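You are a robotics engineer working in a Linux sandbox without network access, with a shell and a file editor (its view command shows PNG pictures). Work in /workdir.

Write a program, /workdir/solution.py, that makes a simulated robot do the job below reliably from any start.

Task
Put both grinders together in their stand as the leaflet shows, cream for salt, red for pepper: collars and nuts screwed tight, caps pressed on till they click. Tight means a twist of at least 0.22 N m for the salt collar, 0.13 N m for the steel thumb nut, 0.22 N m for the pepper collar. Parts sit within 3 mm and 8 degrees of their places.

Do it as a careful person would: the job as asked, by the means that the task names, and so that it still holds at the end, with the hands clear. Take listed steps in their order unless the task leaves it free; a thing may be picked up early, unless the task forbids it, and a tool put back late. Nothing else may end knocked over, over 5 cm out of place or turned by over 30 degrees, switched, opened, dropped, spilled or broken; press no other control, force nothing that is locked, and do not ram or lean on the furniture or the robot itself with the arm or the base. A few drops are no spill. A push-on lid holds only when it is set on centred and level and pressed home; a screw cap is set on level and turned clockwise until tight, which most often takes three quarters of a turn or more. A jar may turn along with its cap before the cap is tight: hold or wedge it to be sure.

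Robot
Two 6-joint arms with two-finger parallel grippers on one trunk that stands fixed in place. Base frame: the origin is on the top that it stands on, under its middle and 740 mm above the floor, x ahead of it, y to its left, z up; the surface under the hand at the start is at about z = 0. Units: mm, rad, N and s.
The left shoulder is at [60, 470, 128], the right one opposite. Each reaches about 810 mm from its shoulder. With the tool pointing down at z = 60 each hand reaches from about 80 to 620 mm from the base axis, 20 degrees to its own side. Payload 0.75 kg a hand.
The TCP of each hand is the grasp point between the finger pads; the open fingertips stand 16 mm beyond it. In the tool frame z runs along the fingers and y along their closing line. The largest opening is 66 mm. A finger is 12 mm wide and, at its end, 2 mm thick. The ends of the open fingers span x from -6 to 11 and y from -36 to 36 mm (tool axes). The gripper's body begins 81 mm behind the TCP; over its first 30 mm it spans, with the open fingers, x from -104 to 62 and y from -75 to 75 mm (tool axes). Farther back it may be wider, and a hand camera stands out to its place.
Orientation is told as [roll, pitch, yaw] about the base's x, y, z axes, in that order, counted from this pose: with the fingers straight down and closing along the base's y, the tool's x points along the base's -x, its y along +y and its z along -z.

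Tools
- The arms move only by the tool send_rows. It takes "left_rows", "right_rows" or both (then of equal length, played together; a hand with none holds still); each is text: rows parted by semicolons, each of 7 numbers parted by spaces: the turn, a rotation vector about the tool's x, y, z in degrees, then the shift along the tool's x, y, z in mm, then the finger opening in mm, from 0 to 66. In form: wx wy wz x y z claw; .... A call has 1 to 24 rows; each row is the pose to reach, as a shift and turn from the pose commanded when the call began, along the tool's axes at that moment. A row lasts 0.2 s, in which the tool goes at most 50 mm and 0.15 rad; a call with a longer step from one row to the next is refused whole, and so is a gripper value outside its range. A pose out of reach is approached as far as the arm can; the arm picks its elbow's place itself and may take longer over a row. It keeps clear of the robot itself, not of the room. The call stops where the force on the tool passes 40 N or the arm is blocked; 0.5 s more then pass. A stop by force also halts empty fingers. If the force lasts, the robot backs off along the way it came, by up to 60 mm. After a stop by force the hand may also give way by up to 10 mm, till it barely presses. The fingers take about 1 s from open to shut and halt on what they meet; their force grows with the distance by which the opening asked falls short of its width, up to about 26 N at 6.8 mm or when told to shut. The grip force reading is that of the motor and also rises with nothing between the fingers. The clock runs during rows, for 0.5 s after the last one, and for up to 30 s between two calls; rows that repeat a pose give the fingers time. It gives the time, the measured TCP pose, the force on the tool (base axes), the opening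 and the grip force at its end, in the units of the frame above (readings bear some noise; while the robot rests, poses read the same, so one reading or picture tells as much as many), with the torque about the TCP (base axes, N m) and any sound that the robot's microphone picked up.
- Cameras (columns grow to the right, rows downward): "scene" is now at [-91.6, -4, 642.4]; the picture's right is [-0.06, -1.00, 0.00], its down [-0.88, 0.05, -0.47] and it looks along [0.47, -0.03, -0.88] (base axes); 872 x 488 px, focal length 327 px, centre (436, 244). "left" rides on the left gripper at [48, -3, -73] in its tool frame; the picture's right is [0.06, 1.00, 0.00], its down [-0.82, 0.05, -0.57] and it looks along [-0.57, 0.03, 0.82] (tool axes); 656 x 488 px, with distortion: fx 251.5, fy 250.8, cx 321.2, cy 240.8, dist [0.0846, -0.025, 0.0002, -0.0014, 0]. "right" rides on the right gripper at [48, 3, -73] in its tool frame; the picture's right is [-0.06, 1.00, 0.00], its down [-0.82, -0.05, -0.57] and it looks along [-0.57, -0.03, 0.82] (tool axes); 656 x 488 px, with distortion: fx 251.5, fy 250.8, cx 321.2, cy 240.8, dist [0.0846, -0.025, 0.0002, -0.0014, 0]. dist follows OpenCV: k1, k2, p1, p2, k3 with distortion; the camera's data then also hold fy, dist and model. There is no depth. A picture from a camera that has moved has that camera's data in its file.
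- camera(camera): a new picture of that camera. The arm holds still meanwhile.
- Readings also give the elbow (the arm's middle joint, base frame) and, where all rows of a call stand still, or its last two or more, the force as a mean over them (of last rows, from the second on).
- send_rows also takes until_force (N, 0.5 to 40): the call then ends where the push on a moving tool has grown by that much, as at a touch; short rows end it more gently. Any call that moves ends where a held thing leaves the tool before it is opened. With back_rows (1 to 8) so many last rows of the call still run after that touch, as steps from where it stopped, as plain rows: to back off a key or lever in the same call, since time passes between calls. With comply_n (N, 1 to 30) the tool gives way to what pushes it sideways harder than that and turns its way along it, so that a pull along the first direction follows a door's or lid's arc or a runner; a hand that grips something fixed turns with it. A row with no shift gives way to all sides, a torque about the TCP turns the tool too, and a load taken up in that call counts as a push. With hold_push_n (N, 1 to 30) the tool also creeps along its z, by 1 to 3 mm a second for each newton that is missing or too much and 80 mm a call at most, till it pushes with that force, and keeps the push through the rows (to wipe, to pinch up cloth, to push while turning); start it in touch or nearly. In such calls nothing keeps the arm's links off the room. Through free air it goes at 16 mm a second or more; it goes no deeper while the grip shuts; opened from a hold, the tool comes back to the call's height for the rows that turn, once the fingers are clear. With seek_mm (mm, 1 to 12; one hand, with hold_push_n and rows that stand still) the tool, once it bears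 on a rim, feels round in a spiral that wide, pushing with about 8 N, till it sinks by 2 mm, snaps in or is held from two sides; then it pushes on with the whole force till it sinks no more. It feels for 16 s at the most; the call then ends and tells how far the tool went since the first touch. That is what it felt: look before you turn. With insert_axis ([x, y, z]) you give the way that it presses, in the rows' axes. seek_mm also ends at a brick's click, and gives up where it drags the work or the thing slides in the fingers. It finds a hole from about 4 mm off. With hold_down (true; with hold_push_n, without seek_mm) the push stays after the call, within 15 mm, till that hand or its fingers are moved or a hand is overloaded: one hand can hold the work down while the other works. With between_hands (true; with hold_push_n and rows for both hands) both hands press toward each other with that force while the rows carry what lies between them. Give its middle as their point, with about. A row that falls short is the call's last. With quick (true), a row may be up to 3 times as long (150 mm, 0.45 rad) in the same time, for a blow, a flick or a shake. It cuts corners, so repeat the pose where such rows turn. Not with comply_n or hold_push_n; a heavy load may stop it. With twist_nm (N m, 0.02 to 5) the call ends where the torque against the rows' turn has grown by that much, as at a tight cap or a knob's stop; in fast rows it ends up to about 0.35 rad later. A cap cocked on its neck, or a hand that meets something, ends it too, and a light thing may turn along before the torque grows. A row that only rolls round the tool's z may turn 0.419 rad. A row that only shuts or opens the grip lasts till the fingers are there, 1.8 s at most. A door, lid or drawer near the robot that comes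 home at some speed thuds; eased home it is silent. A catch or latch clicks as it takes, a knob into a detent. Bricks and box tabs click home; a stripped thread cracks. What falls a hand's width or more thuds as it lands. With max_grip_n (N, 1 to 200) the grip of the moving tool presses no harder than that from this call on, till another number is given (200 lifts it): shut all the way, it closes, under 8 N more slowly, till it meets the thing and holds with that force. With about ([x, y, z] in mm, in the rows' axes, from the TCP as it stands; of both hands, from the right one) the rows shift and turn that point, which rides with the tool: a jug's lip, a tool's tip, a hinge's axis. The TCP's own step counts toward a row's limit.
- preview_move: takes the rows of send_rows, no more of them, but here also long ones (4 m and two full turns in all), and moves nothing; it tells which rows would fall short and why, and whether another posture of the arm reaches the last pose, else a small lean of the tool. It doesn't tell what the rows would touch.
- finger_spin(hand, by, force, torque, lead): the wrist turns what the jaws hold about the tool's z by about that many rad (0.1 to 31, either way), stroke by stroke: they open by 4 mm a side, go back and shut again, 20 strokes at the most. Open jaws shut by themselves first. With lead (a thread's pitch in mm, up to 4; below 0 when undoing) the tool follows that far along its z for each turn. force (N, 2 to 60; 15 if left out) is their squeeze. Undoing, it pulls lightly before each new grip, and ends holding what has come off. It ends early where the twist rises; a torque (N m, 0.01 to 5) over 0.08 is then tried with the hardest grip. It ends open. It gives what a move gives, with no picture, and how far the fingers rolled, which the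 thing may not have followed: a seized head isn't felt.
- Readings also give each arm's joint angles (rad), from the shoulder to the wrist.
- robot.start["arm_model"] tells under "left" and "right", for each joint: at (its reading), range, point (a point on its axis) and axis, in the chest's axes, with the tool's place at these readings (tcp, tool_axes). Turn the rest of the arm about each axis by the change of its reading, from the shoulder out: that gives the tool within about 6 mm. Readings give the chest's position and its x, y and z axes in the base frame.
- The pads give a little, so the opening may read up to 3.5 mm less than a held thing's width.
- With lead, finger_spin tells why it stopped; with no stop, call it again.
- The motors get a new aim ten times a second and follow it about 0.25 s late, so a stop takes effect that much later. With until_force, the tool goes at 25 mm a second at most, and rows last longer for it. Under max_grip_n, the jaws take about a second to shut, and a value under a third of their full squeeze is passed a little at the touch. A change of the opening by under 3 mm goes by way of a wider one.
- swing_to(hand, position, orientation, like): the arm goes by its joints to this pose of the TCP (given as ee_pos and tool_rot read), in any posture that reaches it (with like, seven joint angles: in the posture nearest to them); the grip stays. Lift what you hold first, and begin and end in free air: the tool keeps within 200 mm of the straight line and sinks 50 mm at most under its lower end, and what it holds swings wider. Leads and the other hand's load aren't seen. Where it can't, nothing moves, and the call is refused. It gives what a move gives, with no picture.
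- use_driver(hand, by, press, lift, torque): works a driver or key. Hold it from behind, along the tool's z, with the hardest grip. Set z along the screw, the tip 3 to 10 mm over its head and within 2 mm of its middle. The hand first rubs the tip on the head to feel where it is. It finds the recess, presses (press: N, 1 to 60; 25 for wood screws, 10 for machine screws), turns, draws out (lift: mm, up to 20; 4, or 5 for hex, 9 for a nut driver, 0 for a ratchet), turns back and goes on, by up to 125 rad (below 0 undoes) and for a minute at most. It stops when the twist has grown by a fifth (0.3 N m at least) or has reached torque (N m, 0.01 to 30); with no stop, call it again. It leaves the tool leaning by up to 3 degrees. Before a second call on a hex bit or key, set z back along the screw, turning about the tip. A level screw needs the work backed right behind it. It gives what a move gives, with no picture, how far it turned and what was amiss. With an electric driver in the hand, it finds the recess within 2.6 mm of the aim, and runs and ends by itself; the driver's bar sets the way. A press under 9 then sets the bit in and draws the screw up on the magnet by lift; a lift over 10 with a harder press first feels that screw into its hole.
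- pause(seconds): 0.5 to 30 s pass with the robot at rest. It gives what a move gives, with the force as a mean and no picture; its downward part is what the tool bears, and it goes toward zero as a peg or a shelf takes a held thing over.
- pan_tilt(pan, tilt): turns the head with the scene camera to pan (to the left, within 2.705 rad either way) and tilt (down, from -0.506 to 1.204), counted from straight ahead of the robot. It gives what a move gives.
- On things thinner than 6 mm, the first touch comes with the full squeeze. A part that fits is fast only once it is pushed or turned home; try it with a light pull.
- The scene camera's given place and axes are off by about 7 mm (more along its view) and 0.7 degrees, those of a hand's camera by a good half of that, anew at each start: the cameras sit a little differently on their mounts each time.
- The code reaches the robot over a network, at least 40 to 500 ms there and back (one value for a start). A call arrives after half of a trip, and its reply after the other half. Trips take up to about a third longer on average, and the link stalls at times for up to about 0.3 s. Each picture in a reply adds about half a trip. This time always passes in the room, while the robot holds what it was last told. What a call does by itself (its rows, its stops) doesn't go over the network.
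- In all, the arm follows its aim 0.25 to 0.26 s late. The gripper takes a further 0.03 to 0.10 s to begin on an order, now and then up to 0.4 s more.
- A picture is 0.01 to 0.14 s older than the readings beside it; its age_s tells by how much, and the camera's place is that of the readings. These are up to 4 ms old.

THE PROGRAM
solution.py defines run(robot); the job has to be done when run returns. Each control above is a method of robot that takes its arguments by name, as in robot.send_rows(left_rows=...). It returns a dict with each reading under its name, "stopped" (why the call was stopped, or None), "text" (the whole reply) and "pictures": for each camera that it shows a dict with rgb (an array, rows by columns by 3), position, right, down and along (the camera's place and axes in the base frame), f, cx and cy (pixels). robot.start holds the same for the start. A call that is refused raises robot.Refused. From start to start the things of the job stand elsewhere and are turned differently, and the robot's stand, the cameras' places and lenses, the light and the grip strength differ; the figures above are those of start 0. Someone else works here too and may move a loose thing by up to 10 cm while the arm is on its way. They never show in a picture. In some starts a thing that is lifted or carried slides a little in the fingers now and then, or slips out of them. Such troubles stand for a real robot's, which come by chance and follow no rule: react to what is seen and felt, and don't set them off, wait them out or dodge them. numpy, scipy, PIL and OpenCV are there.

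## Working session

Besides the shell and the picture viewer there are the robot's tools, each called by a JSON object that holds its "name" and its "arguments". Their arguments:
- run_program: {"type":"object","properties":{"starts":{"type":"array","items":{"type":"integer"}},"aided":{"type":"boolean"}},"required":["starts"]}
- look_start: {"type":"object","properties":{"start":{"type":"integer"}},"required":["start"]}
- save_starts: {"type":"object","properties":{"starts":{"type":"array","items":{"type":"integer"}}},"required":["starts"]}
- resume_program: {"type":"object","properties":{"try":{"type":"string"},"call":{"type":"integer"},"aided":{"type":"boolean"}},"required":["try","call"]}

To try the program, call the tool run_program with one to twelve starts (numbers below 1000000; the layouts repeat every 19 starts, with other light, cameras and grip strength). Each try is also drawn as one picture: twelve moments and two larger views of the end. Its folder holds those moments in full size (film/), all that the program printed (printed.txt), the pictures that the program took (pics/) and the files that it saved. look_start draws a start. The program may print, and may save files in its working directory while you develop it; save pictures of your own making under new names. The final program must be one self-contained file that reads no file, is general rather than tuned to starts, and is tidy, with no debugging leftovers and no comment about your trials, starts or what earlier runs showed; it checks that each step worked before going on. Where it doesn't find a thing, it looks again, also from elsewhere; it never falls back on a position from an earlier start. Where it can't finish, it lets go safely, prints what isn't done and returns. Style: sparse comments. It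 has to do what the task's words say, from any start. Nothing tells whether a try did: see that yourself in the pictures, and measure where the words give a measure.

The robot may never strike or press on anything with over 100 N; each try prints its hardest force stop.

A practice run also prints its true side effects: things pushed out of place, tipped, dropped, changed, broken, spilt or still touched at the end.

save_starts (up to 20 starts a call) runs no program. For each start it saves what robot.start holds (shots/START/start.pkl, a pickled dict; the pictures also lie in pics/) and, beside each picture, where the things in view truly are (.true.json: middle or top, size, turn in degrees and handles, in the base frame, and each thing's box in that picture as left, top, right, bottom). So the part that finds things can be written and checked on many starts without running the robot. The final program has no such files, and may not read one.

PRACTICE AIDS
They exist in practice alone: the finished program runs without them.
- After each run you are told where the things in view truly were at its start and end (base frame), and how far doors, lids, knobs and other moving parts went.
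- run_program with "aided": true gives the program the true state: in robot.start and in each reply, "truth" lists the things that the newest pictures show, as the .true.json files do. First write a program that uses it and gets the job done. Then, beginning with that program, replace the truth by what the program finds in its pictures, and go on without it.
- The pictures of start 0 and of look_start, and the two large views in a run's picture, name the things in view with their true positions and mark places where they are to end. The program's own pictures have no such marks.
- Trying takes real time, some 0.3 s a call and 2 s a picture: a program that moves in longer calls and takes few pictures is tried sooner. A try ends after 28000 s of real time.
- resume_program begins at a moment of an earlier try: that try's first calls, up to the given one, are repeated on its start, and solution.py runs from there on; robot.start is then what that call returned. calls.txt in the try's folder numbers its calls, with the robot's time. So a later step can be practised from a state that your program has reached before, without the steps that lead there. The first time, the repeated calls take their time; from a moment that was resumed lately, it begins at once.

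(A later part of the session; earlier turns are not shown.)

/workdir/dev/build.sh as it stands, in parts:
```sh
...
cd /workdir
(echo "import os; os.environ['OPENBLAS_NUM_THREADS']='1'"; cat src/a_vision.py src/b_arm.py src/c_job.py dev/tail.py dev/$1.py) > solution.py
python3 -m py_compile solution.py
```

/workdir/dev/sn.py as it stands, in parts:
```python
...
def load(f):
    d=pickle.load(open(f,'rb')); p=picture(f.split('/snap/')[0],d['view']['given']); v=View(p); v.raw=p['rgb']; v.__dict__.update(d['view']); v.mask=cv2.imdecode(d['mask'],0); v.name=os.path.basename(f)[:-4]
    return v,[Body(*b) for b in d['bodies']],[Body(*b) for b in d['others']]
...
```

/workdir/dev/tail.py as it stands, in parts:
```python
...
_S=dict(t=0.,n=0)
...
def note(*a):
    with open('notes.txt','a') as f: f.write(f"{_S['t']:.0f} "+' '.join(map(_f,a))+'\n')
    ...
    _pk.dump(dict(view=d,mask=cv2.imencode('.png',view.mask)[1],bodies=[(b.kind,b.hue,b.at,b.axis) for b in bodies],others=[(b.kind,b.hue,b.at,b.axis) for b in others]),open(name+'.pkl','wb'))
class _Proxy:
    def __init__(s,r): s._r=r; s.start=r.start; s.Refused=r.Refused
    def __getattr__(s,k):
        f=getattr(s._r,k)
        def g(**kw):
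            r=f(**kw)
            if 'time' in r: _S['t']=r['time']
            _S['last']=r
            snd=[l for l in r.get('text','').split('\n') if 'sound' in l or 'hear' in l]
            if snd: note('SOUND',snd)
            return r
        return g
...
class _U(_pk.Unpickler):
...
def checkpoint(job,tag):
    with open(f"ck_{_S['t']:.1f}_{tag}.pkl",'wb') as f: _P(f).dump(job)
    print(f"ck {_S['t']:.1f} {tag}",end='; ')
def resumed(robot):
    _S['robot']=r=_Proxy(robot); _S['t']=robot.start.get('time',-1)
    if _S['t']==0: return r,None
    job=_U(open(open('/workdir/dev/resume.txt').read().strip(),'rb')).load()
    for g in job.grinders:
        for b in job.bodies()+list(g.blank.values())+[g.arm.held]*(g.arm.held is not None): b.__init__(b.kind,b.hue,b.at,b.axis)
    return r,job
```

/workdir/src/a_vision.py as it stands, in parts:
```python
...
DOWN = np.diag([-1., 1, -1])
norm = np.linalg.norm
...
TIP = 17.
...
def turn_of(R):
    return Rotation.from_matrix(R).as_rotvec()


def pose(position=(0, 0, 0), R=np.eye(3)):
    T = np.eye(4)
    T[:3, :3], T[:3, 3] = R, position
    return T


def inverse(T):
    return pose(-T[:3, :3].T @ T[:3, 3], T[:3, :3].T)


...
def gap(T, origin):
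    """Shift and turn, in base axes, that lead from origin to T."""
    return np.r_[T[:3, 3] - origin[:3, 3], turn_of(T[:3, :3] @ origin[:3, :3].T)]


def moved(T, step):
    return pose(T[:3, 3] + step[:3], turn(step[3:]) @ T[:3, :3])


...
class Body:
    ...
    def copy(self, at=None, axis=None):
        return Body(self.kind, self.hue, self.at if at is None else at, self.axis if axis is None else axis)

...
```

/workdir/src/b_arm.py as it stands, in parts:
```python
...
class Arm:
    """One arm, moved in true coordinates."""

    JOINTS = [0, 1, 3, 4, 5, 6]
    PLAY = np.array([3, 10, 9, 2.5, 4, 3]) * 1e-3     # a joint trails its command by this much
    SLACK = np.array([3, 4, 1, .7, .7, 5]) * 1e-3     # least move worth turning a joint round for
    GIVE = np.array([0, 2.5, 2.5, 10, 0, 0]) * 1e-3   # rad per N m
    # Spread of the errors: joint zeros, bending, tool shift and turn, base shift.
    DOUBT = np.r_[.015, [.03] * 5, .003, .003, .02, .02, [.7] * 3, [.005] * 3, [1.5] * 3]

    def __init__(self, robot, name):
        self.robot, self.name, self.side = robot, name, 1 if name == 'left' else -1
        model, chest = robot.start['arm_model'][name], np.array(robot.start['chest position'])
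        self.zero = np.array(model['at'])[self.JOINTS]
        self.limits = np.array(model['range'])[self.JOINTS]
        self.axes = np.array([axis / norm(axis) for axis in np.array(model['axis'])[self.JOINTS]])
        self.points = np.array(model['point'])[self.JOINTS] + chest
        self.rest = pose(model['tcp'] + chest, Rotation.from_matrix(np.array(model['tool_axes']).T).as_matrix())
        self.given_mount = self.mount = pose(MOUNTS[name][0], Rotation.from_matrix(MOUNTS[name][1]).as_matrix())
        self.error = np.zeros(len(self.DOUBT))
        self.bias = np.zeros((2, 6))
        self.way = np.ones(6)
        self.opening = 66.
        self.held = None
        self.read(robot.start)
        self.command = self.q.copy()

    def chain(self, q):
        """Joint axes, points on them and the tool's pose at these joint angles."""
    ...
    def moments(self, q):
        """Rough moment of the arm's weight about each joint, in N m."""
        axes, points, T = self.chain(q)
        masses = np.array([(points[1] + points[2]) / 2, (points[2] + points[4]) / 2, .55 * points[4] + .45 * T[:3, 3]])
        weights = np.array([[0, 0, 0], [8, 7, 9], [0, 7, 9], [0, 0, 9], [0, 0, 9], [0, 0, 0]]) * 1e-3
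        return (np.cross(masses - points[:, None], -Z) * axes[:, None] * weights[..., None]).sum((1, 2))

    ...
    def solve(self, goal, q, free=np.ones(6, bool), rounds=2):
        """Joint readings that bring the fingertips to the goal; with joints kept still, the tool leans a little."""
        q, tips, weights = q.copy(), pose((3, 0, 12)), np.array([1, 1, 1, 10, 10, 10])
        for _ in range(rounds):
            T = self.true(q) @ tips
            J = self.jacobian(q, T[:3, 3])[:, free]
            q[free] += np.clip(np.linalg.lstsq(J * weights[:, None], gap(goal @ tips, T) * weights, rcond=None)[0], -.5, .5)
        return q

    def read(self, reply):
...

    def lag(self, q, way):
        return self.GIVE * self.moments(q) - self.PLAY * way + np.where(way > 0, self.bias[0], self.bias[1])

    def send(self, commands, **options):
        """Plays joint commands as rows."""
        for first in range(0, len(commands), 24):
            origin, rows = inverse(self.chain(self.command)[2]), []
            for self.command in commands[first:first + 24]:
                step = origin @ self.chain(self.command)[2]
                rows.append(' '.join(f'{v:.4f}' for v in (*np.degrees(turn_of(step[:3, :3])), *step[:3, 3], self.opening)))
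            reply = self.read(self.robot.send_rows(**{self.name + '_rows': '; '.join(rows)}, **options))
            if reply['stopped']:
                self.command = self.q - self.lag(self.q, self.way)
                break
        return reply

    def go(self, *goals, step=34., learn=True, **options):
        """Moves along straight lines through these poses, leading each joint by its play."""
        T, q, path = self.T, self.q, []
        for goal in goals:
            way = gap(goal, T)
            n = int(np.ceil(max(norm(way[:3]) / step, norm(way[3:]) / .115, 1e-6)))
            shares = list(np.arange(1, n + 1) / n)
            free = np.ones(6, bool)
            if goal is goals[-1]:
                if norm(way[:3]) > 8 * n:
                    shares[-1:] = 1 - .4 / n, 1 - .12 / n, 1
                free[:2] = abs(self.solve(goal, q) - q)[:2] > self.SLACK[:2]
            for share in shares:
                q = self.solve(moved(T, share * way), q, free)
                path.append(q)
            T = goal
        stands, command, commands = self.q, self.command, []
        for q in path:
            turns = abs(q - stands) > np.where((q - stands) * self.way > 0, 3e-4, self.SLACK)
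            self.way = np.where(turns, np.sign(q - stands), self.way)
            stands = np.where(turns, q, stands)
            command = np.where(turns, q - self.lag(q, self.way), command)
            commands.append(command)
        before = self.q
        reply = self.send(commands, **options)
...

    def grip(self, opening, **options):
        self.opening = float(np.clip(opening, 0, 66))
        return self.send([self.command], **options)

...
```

View /workdir/start0/pics/000_scene.png

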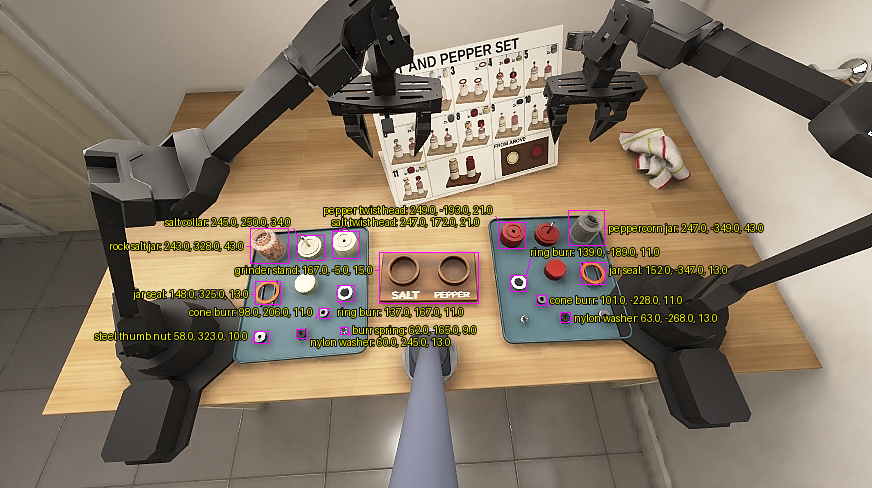

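View /workdir/pics/leaf0.png

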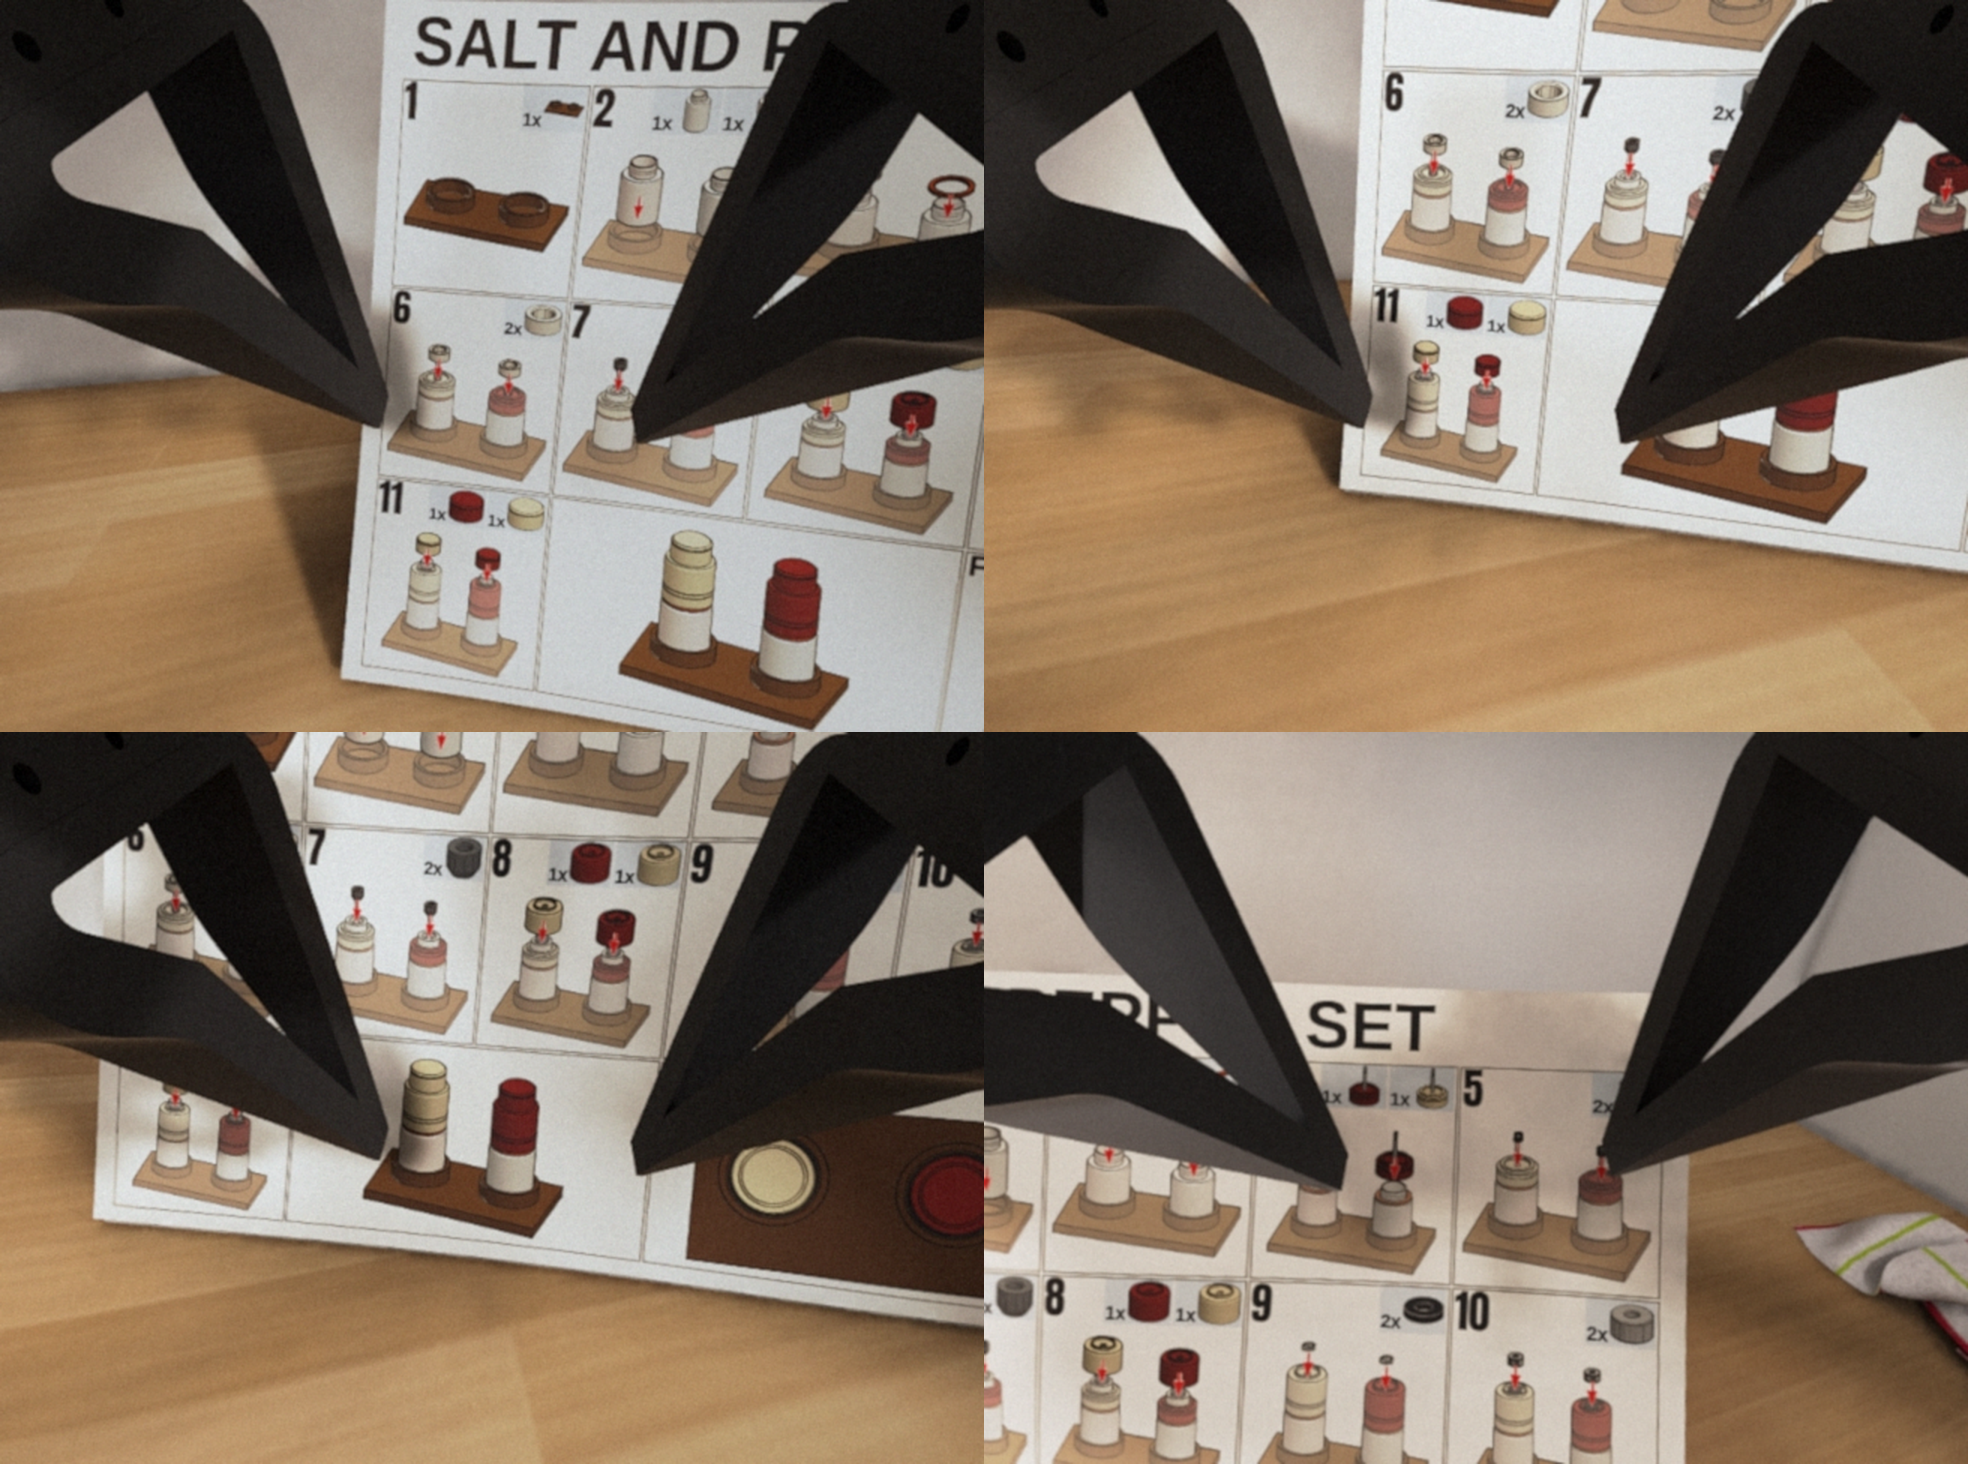

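View /workdir/pics/leaf1.png

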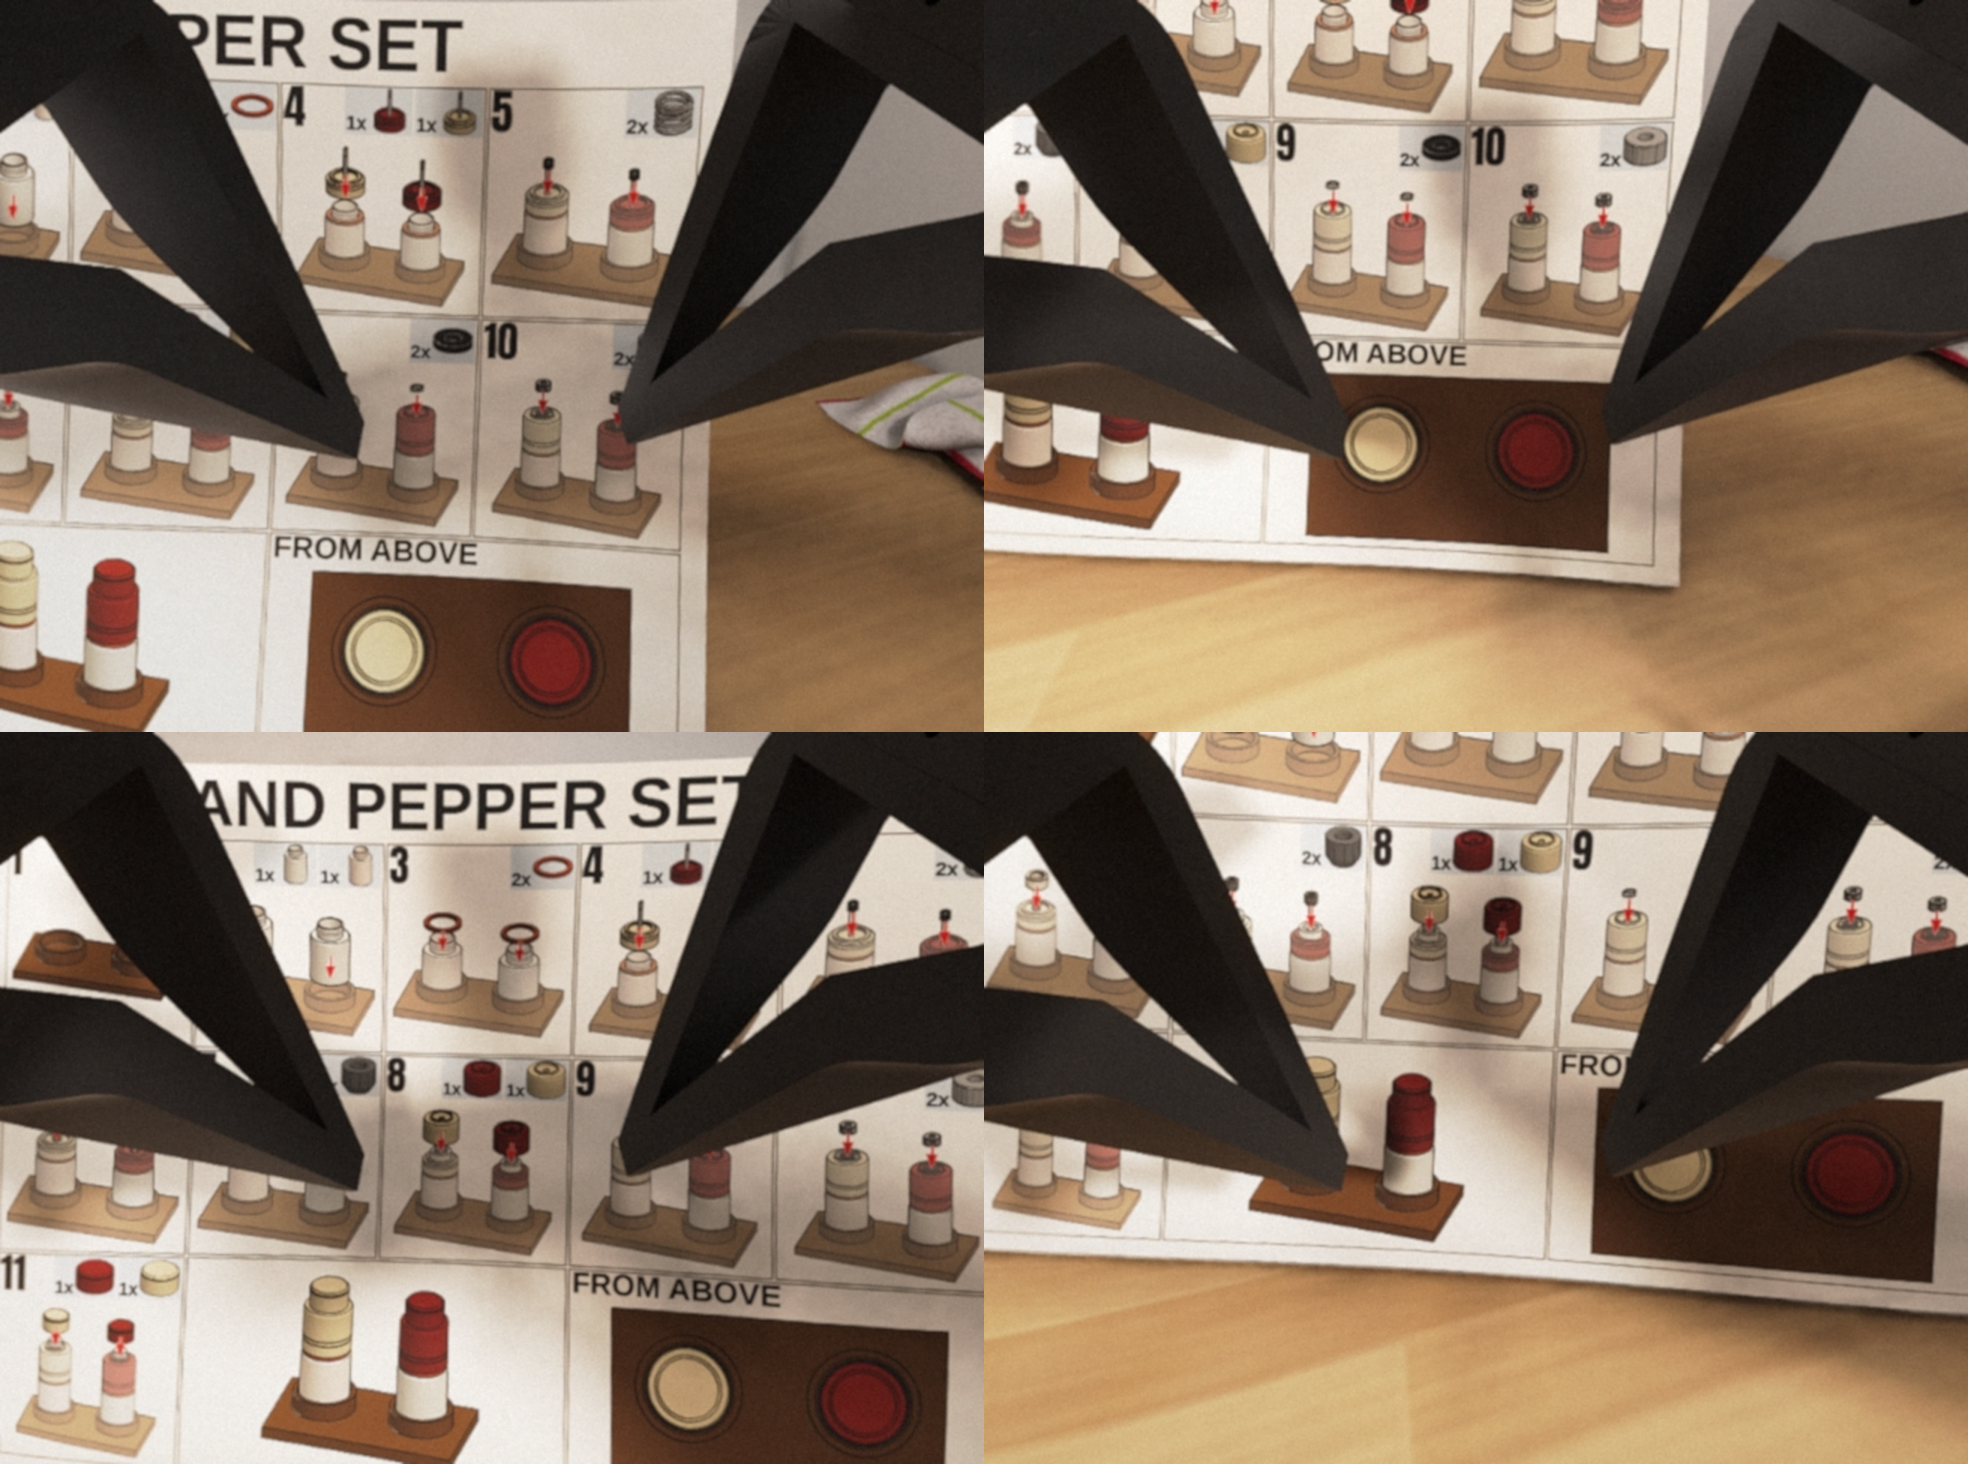

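```bash
cd /workdir; python3 - <<'EOF'
import re
s=open('src/b_arm.py').read()
a=s.index("    def lag(self, q, way):"); b=s.index("    def grip(self, opening")
new='''    def lag(self, q, way):
        return self.GIVE * self.moments(q) - self.PLAY * way + self.bias

    def send(self, commands, **options):
        """Plays joint commands as rows."""
        for first in range(0, len(commands), 24):
            origin, rows = inverse(self.chain(self.command)[2]), []
            for self.command in commands[first:first + 24]:
                step = origin @ self.chain(self.command)[2]
                rows.append(' '.join(f'{v:.4f}' for v in (*np.degrees(turn_of(step[:3, :3])), *step[:3, 3], self.opening)))
            reply = self.read(self.robot.send_rows(**{self.name + '_rows': '; '.join(rows)}, **options))
            trace(self, 'send', len(rows), reply['stopped'])  # D
            if reply['stopped']:
                self.command, self.adrift = self.q - self.lag(self.q, 0), True
                break
        return reply

    def go(self, *goals, step=34., free=None, **options):
        """Moves along straight lines through these poses, leading each joint by its play."""
        T, q, path = self.T, self.q, []
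        for goal in goals:
            way = gap(goal, T)
            n = int(np.ceil(max(norm(way[:3]) / step, norm(way[3:]) / .115, 1e-6)))
            shares = list(np.arange(1, n + 1) / n)
            moving = np.ones(6, bool) if free is None else np.isin(np.arange(6), free)
            if goal is goals[-1]:
                if norm(way[:3]) > 8 * n:
                    shares[-1:] = 1 - .4 / n, 1 - .12 / n, 1
                moving[:2] &= abs(self.solve(goal, q) - q)[:2] > self.SLACK[:2]
            for share in shares:
                q = self.solve(moved(T, share * way), q, moving)
                path.append(q)
            T = goal
        before = stands = self.q
        command, commands = self.command, []
        rest = np.clip(self.q - self.command - self.lag(self.q, self.way), -.008, .008)
        for q in path:
            onward = (q - stands) * self.way > 0
            turns = abs(q - stands) > np.where(onward, 3e-4, self.SLACK)
            rest *= np.where(turns, onward * np.exp(-abs(q - stands) / .15), 1)
            self.way = np.where(turns, np.sign(q - stands), self.way)
            stands = np.where(turns, q, stands)
            command = np.where(turns, q - self.lag(q, self.way) - rest, command)
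            commands.append(command)
        reply = self.send(commands, **options)
        note('  go', gap(self.T, goals[-1]) * [1, 1, 1, 57, 57, 57], 'dq', (self.q - stands) * 1e3, 'F', self.force, len(commands), reply['stopped'] or '')  # D
        if not reply['stopped']:
            self.bias += .15 * np.clip(self.q - stands, -.008, .008) * (abs(stands - before) > .06)
        return reply

    def swing(self, goal):
        """Goes by the joints, which also tells the exact command again."""
        q = self.solve(goal, self.q, rounds=10)
        self.way = np.where(q > self.q, 1., -1.)
        self.command, self.adrift = q - self.lag(q, self.way), False
        T = self.chain(self.command)[2]
        self.read(self.robot.swing_to(hand=self.name, position=T[:3, 3].tolist(),
                                      orientation=Rotation.from_matrix(T[:3, :3] @ DOWN).as_euler('xyz').tolist()))
        trace(self, 'swing', 0, None)  # D

'''
s=s[:a]+new+s[b:]
s=s.replace("self.bias = np.zeros((2, 6))","self.bias = np.zeros(6)\n        self.adrift = True")
s=s.replace("PLAY = np.array([3, 10, 9, 2.5, 4, 3]) * 1e-3 ","PLAY = np.array([2.5, 8, 7, 2.5, 3.5, 3]) * 1e-3")
s=s.replace('''        """Joint readings that bring the fingertips to the goal; with joints kept still, the tool leans a little."""
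        q, tips, weights = q.copy(), pose((3, 0, 12)), np.array([1, 1, 1, 10, 10, 10])
''','''        """Joint readings for this tool pose; with joints kept still, it leans about the fingertips or the held part's foot."""
        q, weights = q.copy(), np.array([1, 1, 1, 10, 10, 10])
        tips = pose((2, 0, TIP) if self.held is None else self.held.at)
''')
open('src/b_arm.py','w').write(s)

s=open('dev/tail.py').read()
s=s.replace("class _Proxy:","""def trace(arm,what,n,stopped):
    with open('trace.txt','a') as f: f.write(' '.join([f"{_S['t']:.2f}",arm.name,what,str(n),str(int(bool(stopped)))]+[f'{v:.5f}' for v in (*arm.command,*arm.q,*arm.way,*arm.force,*arm.torque,arm.width)])+'\\n')
class _Proxy:""")
s=s.replace("""    job=_U(open(open('/workdir/dev/resume.txt').read().strip(),'rb')).load()
""","""    jobs=[_U(open(f,'rb')).load() for f in _gl.glob(f"/workdir/runs/*/ck_{_S['t']:.1f}_*.pkl")]
    job=min(jobs,key=lambda j:sum(norm(g.arm.angles-np.array(robot.start[g.arm.name+'_joint angles'])[Arm.JOINTS]) for g in j.grinders))
""")
s=s.replace("""    print(f"ck {_S['t']:.1f} {tag}",end='; ')""","""    note('CK',tag)""")
open('dev/tail.py','w').write(s)
EOF
head -30 runs/007_start9/calls.txt | cut -c1-200; python3 - <<'EOF'
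import pickle
d=pickle.load(open('/workdir/shots/0/start.pkl','rb'))
print(d['arm_model']['left']['range'], d['arm_model']['left']['point'])
EOF
grep -n "seal" -A3 runs/007_start1/notes.txt | cut -c1-330 | head -30
```

```text
1 2.7 s swing_to
2 4.4 s swing_to
3 5.0 s camera
4 6.0 s camera
5 10.3 s send_rows
6 10.8 s camera
7 13.3 s send_rows
8 13.9 s camera
9 17.7 s send_rows
10 18.2 s camera
11 21.4 s send_rows
12 21.9 s camera
13 24.9 s send_rows
14 25.4 s camera
15 28.4 s send_rows
16 28.9 s camera
17 31.7 s send_rows
18 32.2 s camera
19 35.3 s send_rows
20 37.4 s send_rows
21 37.9 s camera
22 40.5 s send_rows
23 41.0 s camera
24 44.8 s send_rows
25 45.3 s camera
26 48.6 s send_rows
27 49.2 s camera
28 52.2 s send_rows
29 52.8 s camera
30 55.7 s send_rows
[[-3.05433, 3.05433], [-1.81514, 1.22173], [0.0, 0.0], [0.03491, 3.10669], [-3.05433, 3.05433], [-1.8326, 2.19911], [-3.05433, 3.05433]] [[60.0, 470.0, -48.0], [60.0, 470.0, 0.0], [60.0, 470.0, 0.0], [158.9, 280.8, 219.1], [244.6, 116.8, 295.0], [287.4, 34.8, 333.0], [286.5, 36.3, 228.3]]
78:107 pick salt seal [156.4 314.5  11.0] [ 0.4 -0.1  0.7] 0.89
79-108   go [-0.3  0.3 -1.0  0.1 -0.1  0.2] dq [ 2.1  2.0  2.7 -2.3 -3.9  6.9] F [-0.3 -0.4  0.1] 3 
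80-109   go [ 0.0  0.2 -0.3  0.1 -0.1  0.3] dq [ 0.4  1.1  0.4 -1.8 -0.5  6.0] F [ 0.2 -0.4  1.5] 1 
81-110 gripped 46.50 [ 0.3 -0.6  0.7] in hand [ 1.4 -0.1 15.7] ax[-0.1  0.0] 0.81
--
92:121 check seal [-3.6 -2.2 53.9] 0.33
93-124   go [ 0.8  3.3  4.3 -0.6 -0.1 -0.6] dq [-11.5 -18.7   2.2   3.5   6.6 -22.6] F [ 0.7 -2.3 -0.1] 9 
94-124 preview [ 157.8 -360.6   27.7] -0.00  row 2 (row 2: the arm would meet the robot's body; short by 61.0 mm and 0.0 rad; no clear posture reaches the last pose from here; it does with the tool turned by [-0.384,
95-124 preview [ 157.8 -361.1   27.7] -0.26  row 2 (row 2: the arm would meet the robot's body; short by 68.0 mm and 0.0 rad; no clear posture reaches the last pose from here)
--
99:126 pick pepper seal [ 155.8 -360.6   11.0] [-0.4  0.2  0.1] 0.83
100-128   go [ 0.4 -0.0 -1.2 -0.4  0.2 -0.2] dq [-0.5 12.0 -2.6 -1.8 -2.0  4.8] F [ 0.0 -0.7  1.1] 3 
101-128   go [ 0.3 -0.2  3.7 -0.5  0.2 -0.1] dq [  2.6  -6.4 -11.9  -4.6  26.4   7.8] F [1.1 0.0 1.2] 1 
102-129   go [ 0.3 -0.3  3.6 -0.5  0.2 -0.1] dq [ -0.4  -6.3 -11.5  -2.2  26.0   3.2] F [ 1.2 -1.1  1.5] 1 
--
120:146 check seal [-4.1  0.4 65.2] 0.39
121-148   go [-0.9 -3.1  1.0 -0.4  0.1  0.7] dq [ -1.1  -6.6   2.6  -2.5  11.4 -12.2] F [0.8 2.4 0.1] 8 
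122-150   go [ 2.6  0.3  3.4 -0.7 -0.3 -0.3] dq [-10.0  -8.2  -3.3   4.5  -1.0 -17.4] F [-1.3  1.7 -0.5] 5 
123-150 pick salt collar [251.6 236.4   4.0] [ 0.3 -0.1  0.7] 0.81
```

```bash
cd /workdir; sed -n 80,93p runs/007_start1/notes.txt | cut -c1-420; sed -n 99,108p runs/007_start1/notes.txt | cut -c1-250; python3 dev/sn.py 007_start9 hover,near,down,check
```

```text
109   go [ 0.0  0.2 -0.3  0.1 -0.1  0.3] dq [ 0.4  1.1  0.4 -1.8 -0.5  6.0] F [ 0.2 -0.4  1.5] 1 
110 gripped 46.50 [ 0.3 -0.6  0.7] in hand [ 1.4 -0.1 15.7] ax[-0.1  0.0] 0.81
113   go [-29.4 160.9   9.0   0.3   0.0   0.4] dq [ -74.6 -519.9  682.0   -2.1 -156.7  -65.8] F [ 0.7 -1.3  0.6] 15 stopped in row 9 (left hand): the held thing left the tool; the commanded pose is now the measured one
113 inspect 0.00 in hand [ 0.9 -0.2 15.6] ax[-0.5 -0.1] 0.18 target [-3.4  1.0 -0.3] 0.41
115   go [ 0.6  4.3  7.7 -0.9 -0.4 -0.2] dq [ -3.4 -30.8  22.7  -1.5  -8.8  -6.9] F [-0.8  2.6 -1.6] 7 
115 inspect 0.00 in hand [ 1.0 -0.3 15.6] ax[-0.4 -0.1] 0.18 target [ 1.6 -2.7 -0.0] 0.32
116   go [-1.6  3.8  7.4 -0.4 -0.1 -0.1] dq [  0.4 -25.5  15.9   0.6   1.5  -2.3] F [-1.0  3.2 -0.6] 3 
118   go [ 0.5 -0.8  9.8 -1.3 -0.5  0.0] dq [ -0.3 -21.2   0.6  -0.4  -3.7   0.0] F [0.5 0.6 0.5] 3 
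118 foot at 83.79 for 74
118 inspect 0.00 in hand [ 0.7 -0.4 15.6] ax[-0.4 -0.2] 0.20 target [ 1.4  1.3 -0.1] 0.29
120   go [-1.4  2.7  6.6 -0.7 -0.2 -0.3] dq [  0.5 -23.2  14.5   1.3  -4.2  -5.5] F [ 0.8 -1.2 -0.8] 3 
121   go [ 0.6  2.4  7.8 -0.9 -0.2  0.5] dq [ -3.3 -23.9  11.8   1.0  -4.6   2.0] F [-1.7  3.3 -0.5] 3 
121 check seal [-3.6 -2.2 53.9] 0.33
124   go [ 0.8  3.3  4.3 -0.6 -0.1 -0.6] dq [-11.5 -18.7   2.2   3.5   6.6 -22.6] F [ 0.7 -2.3 -0.1] 9 
126 pick pepper seal [ 155.8 -360.6   11.0] [-0.4  0.2  0.1] 0.83
128   go [ 0.4 -0.0 -1.2 -0.4  0.2 -0.2] dq [-0.5 12.0 -2.6 -1.8 -2.0  4.8] F [ 0.0 -0.7  1.1] 3 
128   go [ 0.3 -0.2  3.7 -0.5  0.2 -0.1] dq [  2.6  -6.4 -11.9  -4.6  26.4   7.8] F [1.1 0.0 1.2] 1 
129   go [ 0.3 -0.3  3.6 -0.5  0.2 -0.1] dq [ -0.4  -6.3 -11.5  -2.2  26.0   3.2] F [ 1.2 -1.1  1.5] 1 
130   go [ 0.2 -0.4  3.5 -0.5  0.2 -0.1] dq [  0.1  -6.5 -10.9  -2.6  25.6   3.9] F [ 0.7 -0.4  1.8] 1 
131   go [ 0.1 -0.5  3.5 -0.5  0.2 -0.1] dq [  0.1  -7.1 -10.5  -2.5  25.8   3.9] F [ 0.3 -0.1  1.8] 1 
132 gripped 46.50 [ 0.7 -0.4  0.4] in hand [ 1.3  0.1 18.5] ax[ 0.6 -0.3] 0.72
136   go [ 1.6  2.0  2.8 -0.1  0.2  0.0] dq [ -2.4   7.4 -20.8   2.2  15.8  -3.7] F [ 0.3 -0.6  0.8] 15 
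136 inspect 46.50 in hand [ 1.4 -0.0 18.6] ax[ 1.0 -0.1] 0.76 target [-1.7 -0.2 -0.1] 0.21
138   go [ 0.2  2.2  4.8 -0.3  0.4 -0.2] dq [  0.5   3.9 -22.3   2.6  20.6   0.6] F [0.1 0.7 1.2] 3 
19
```

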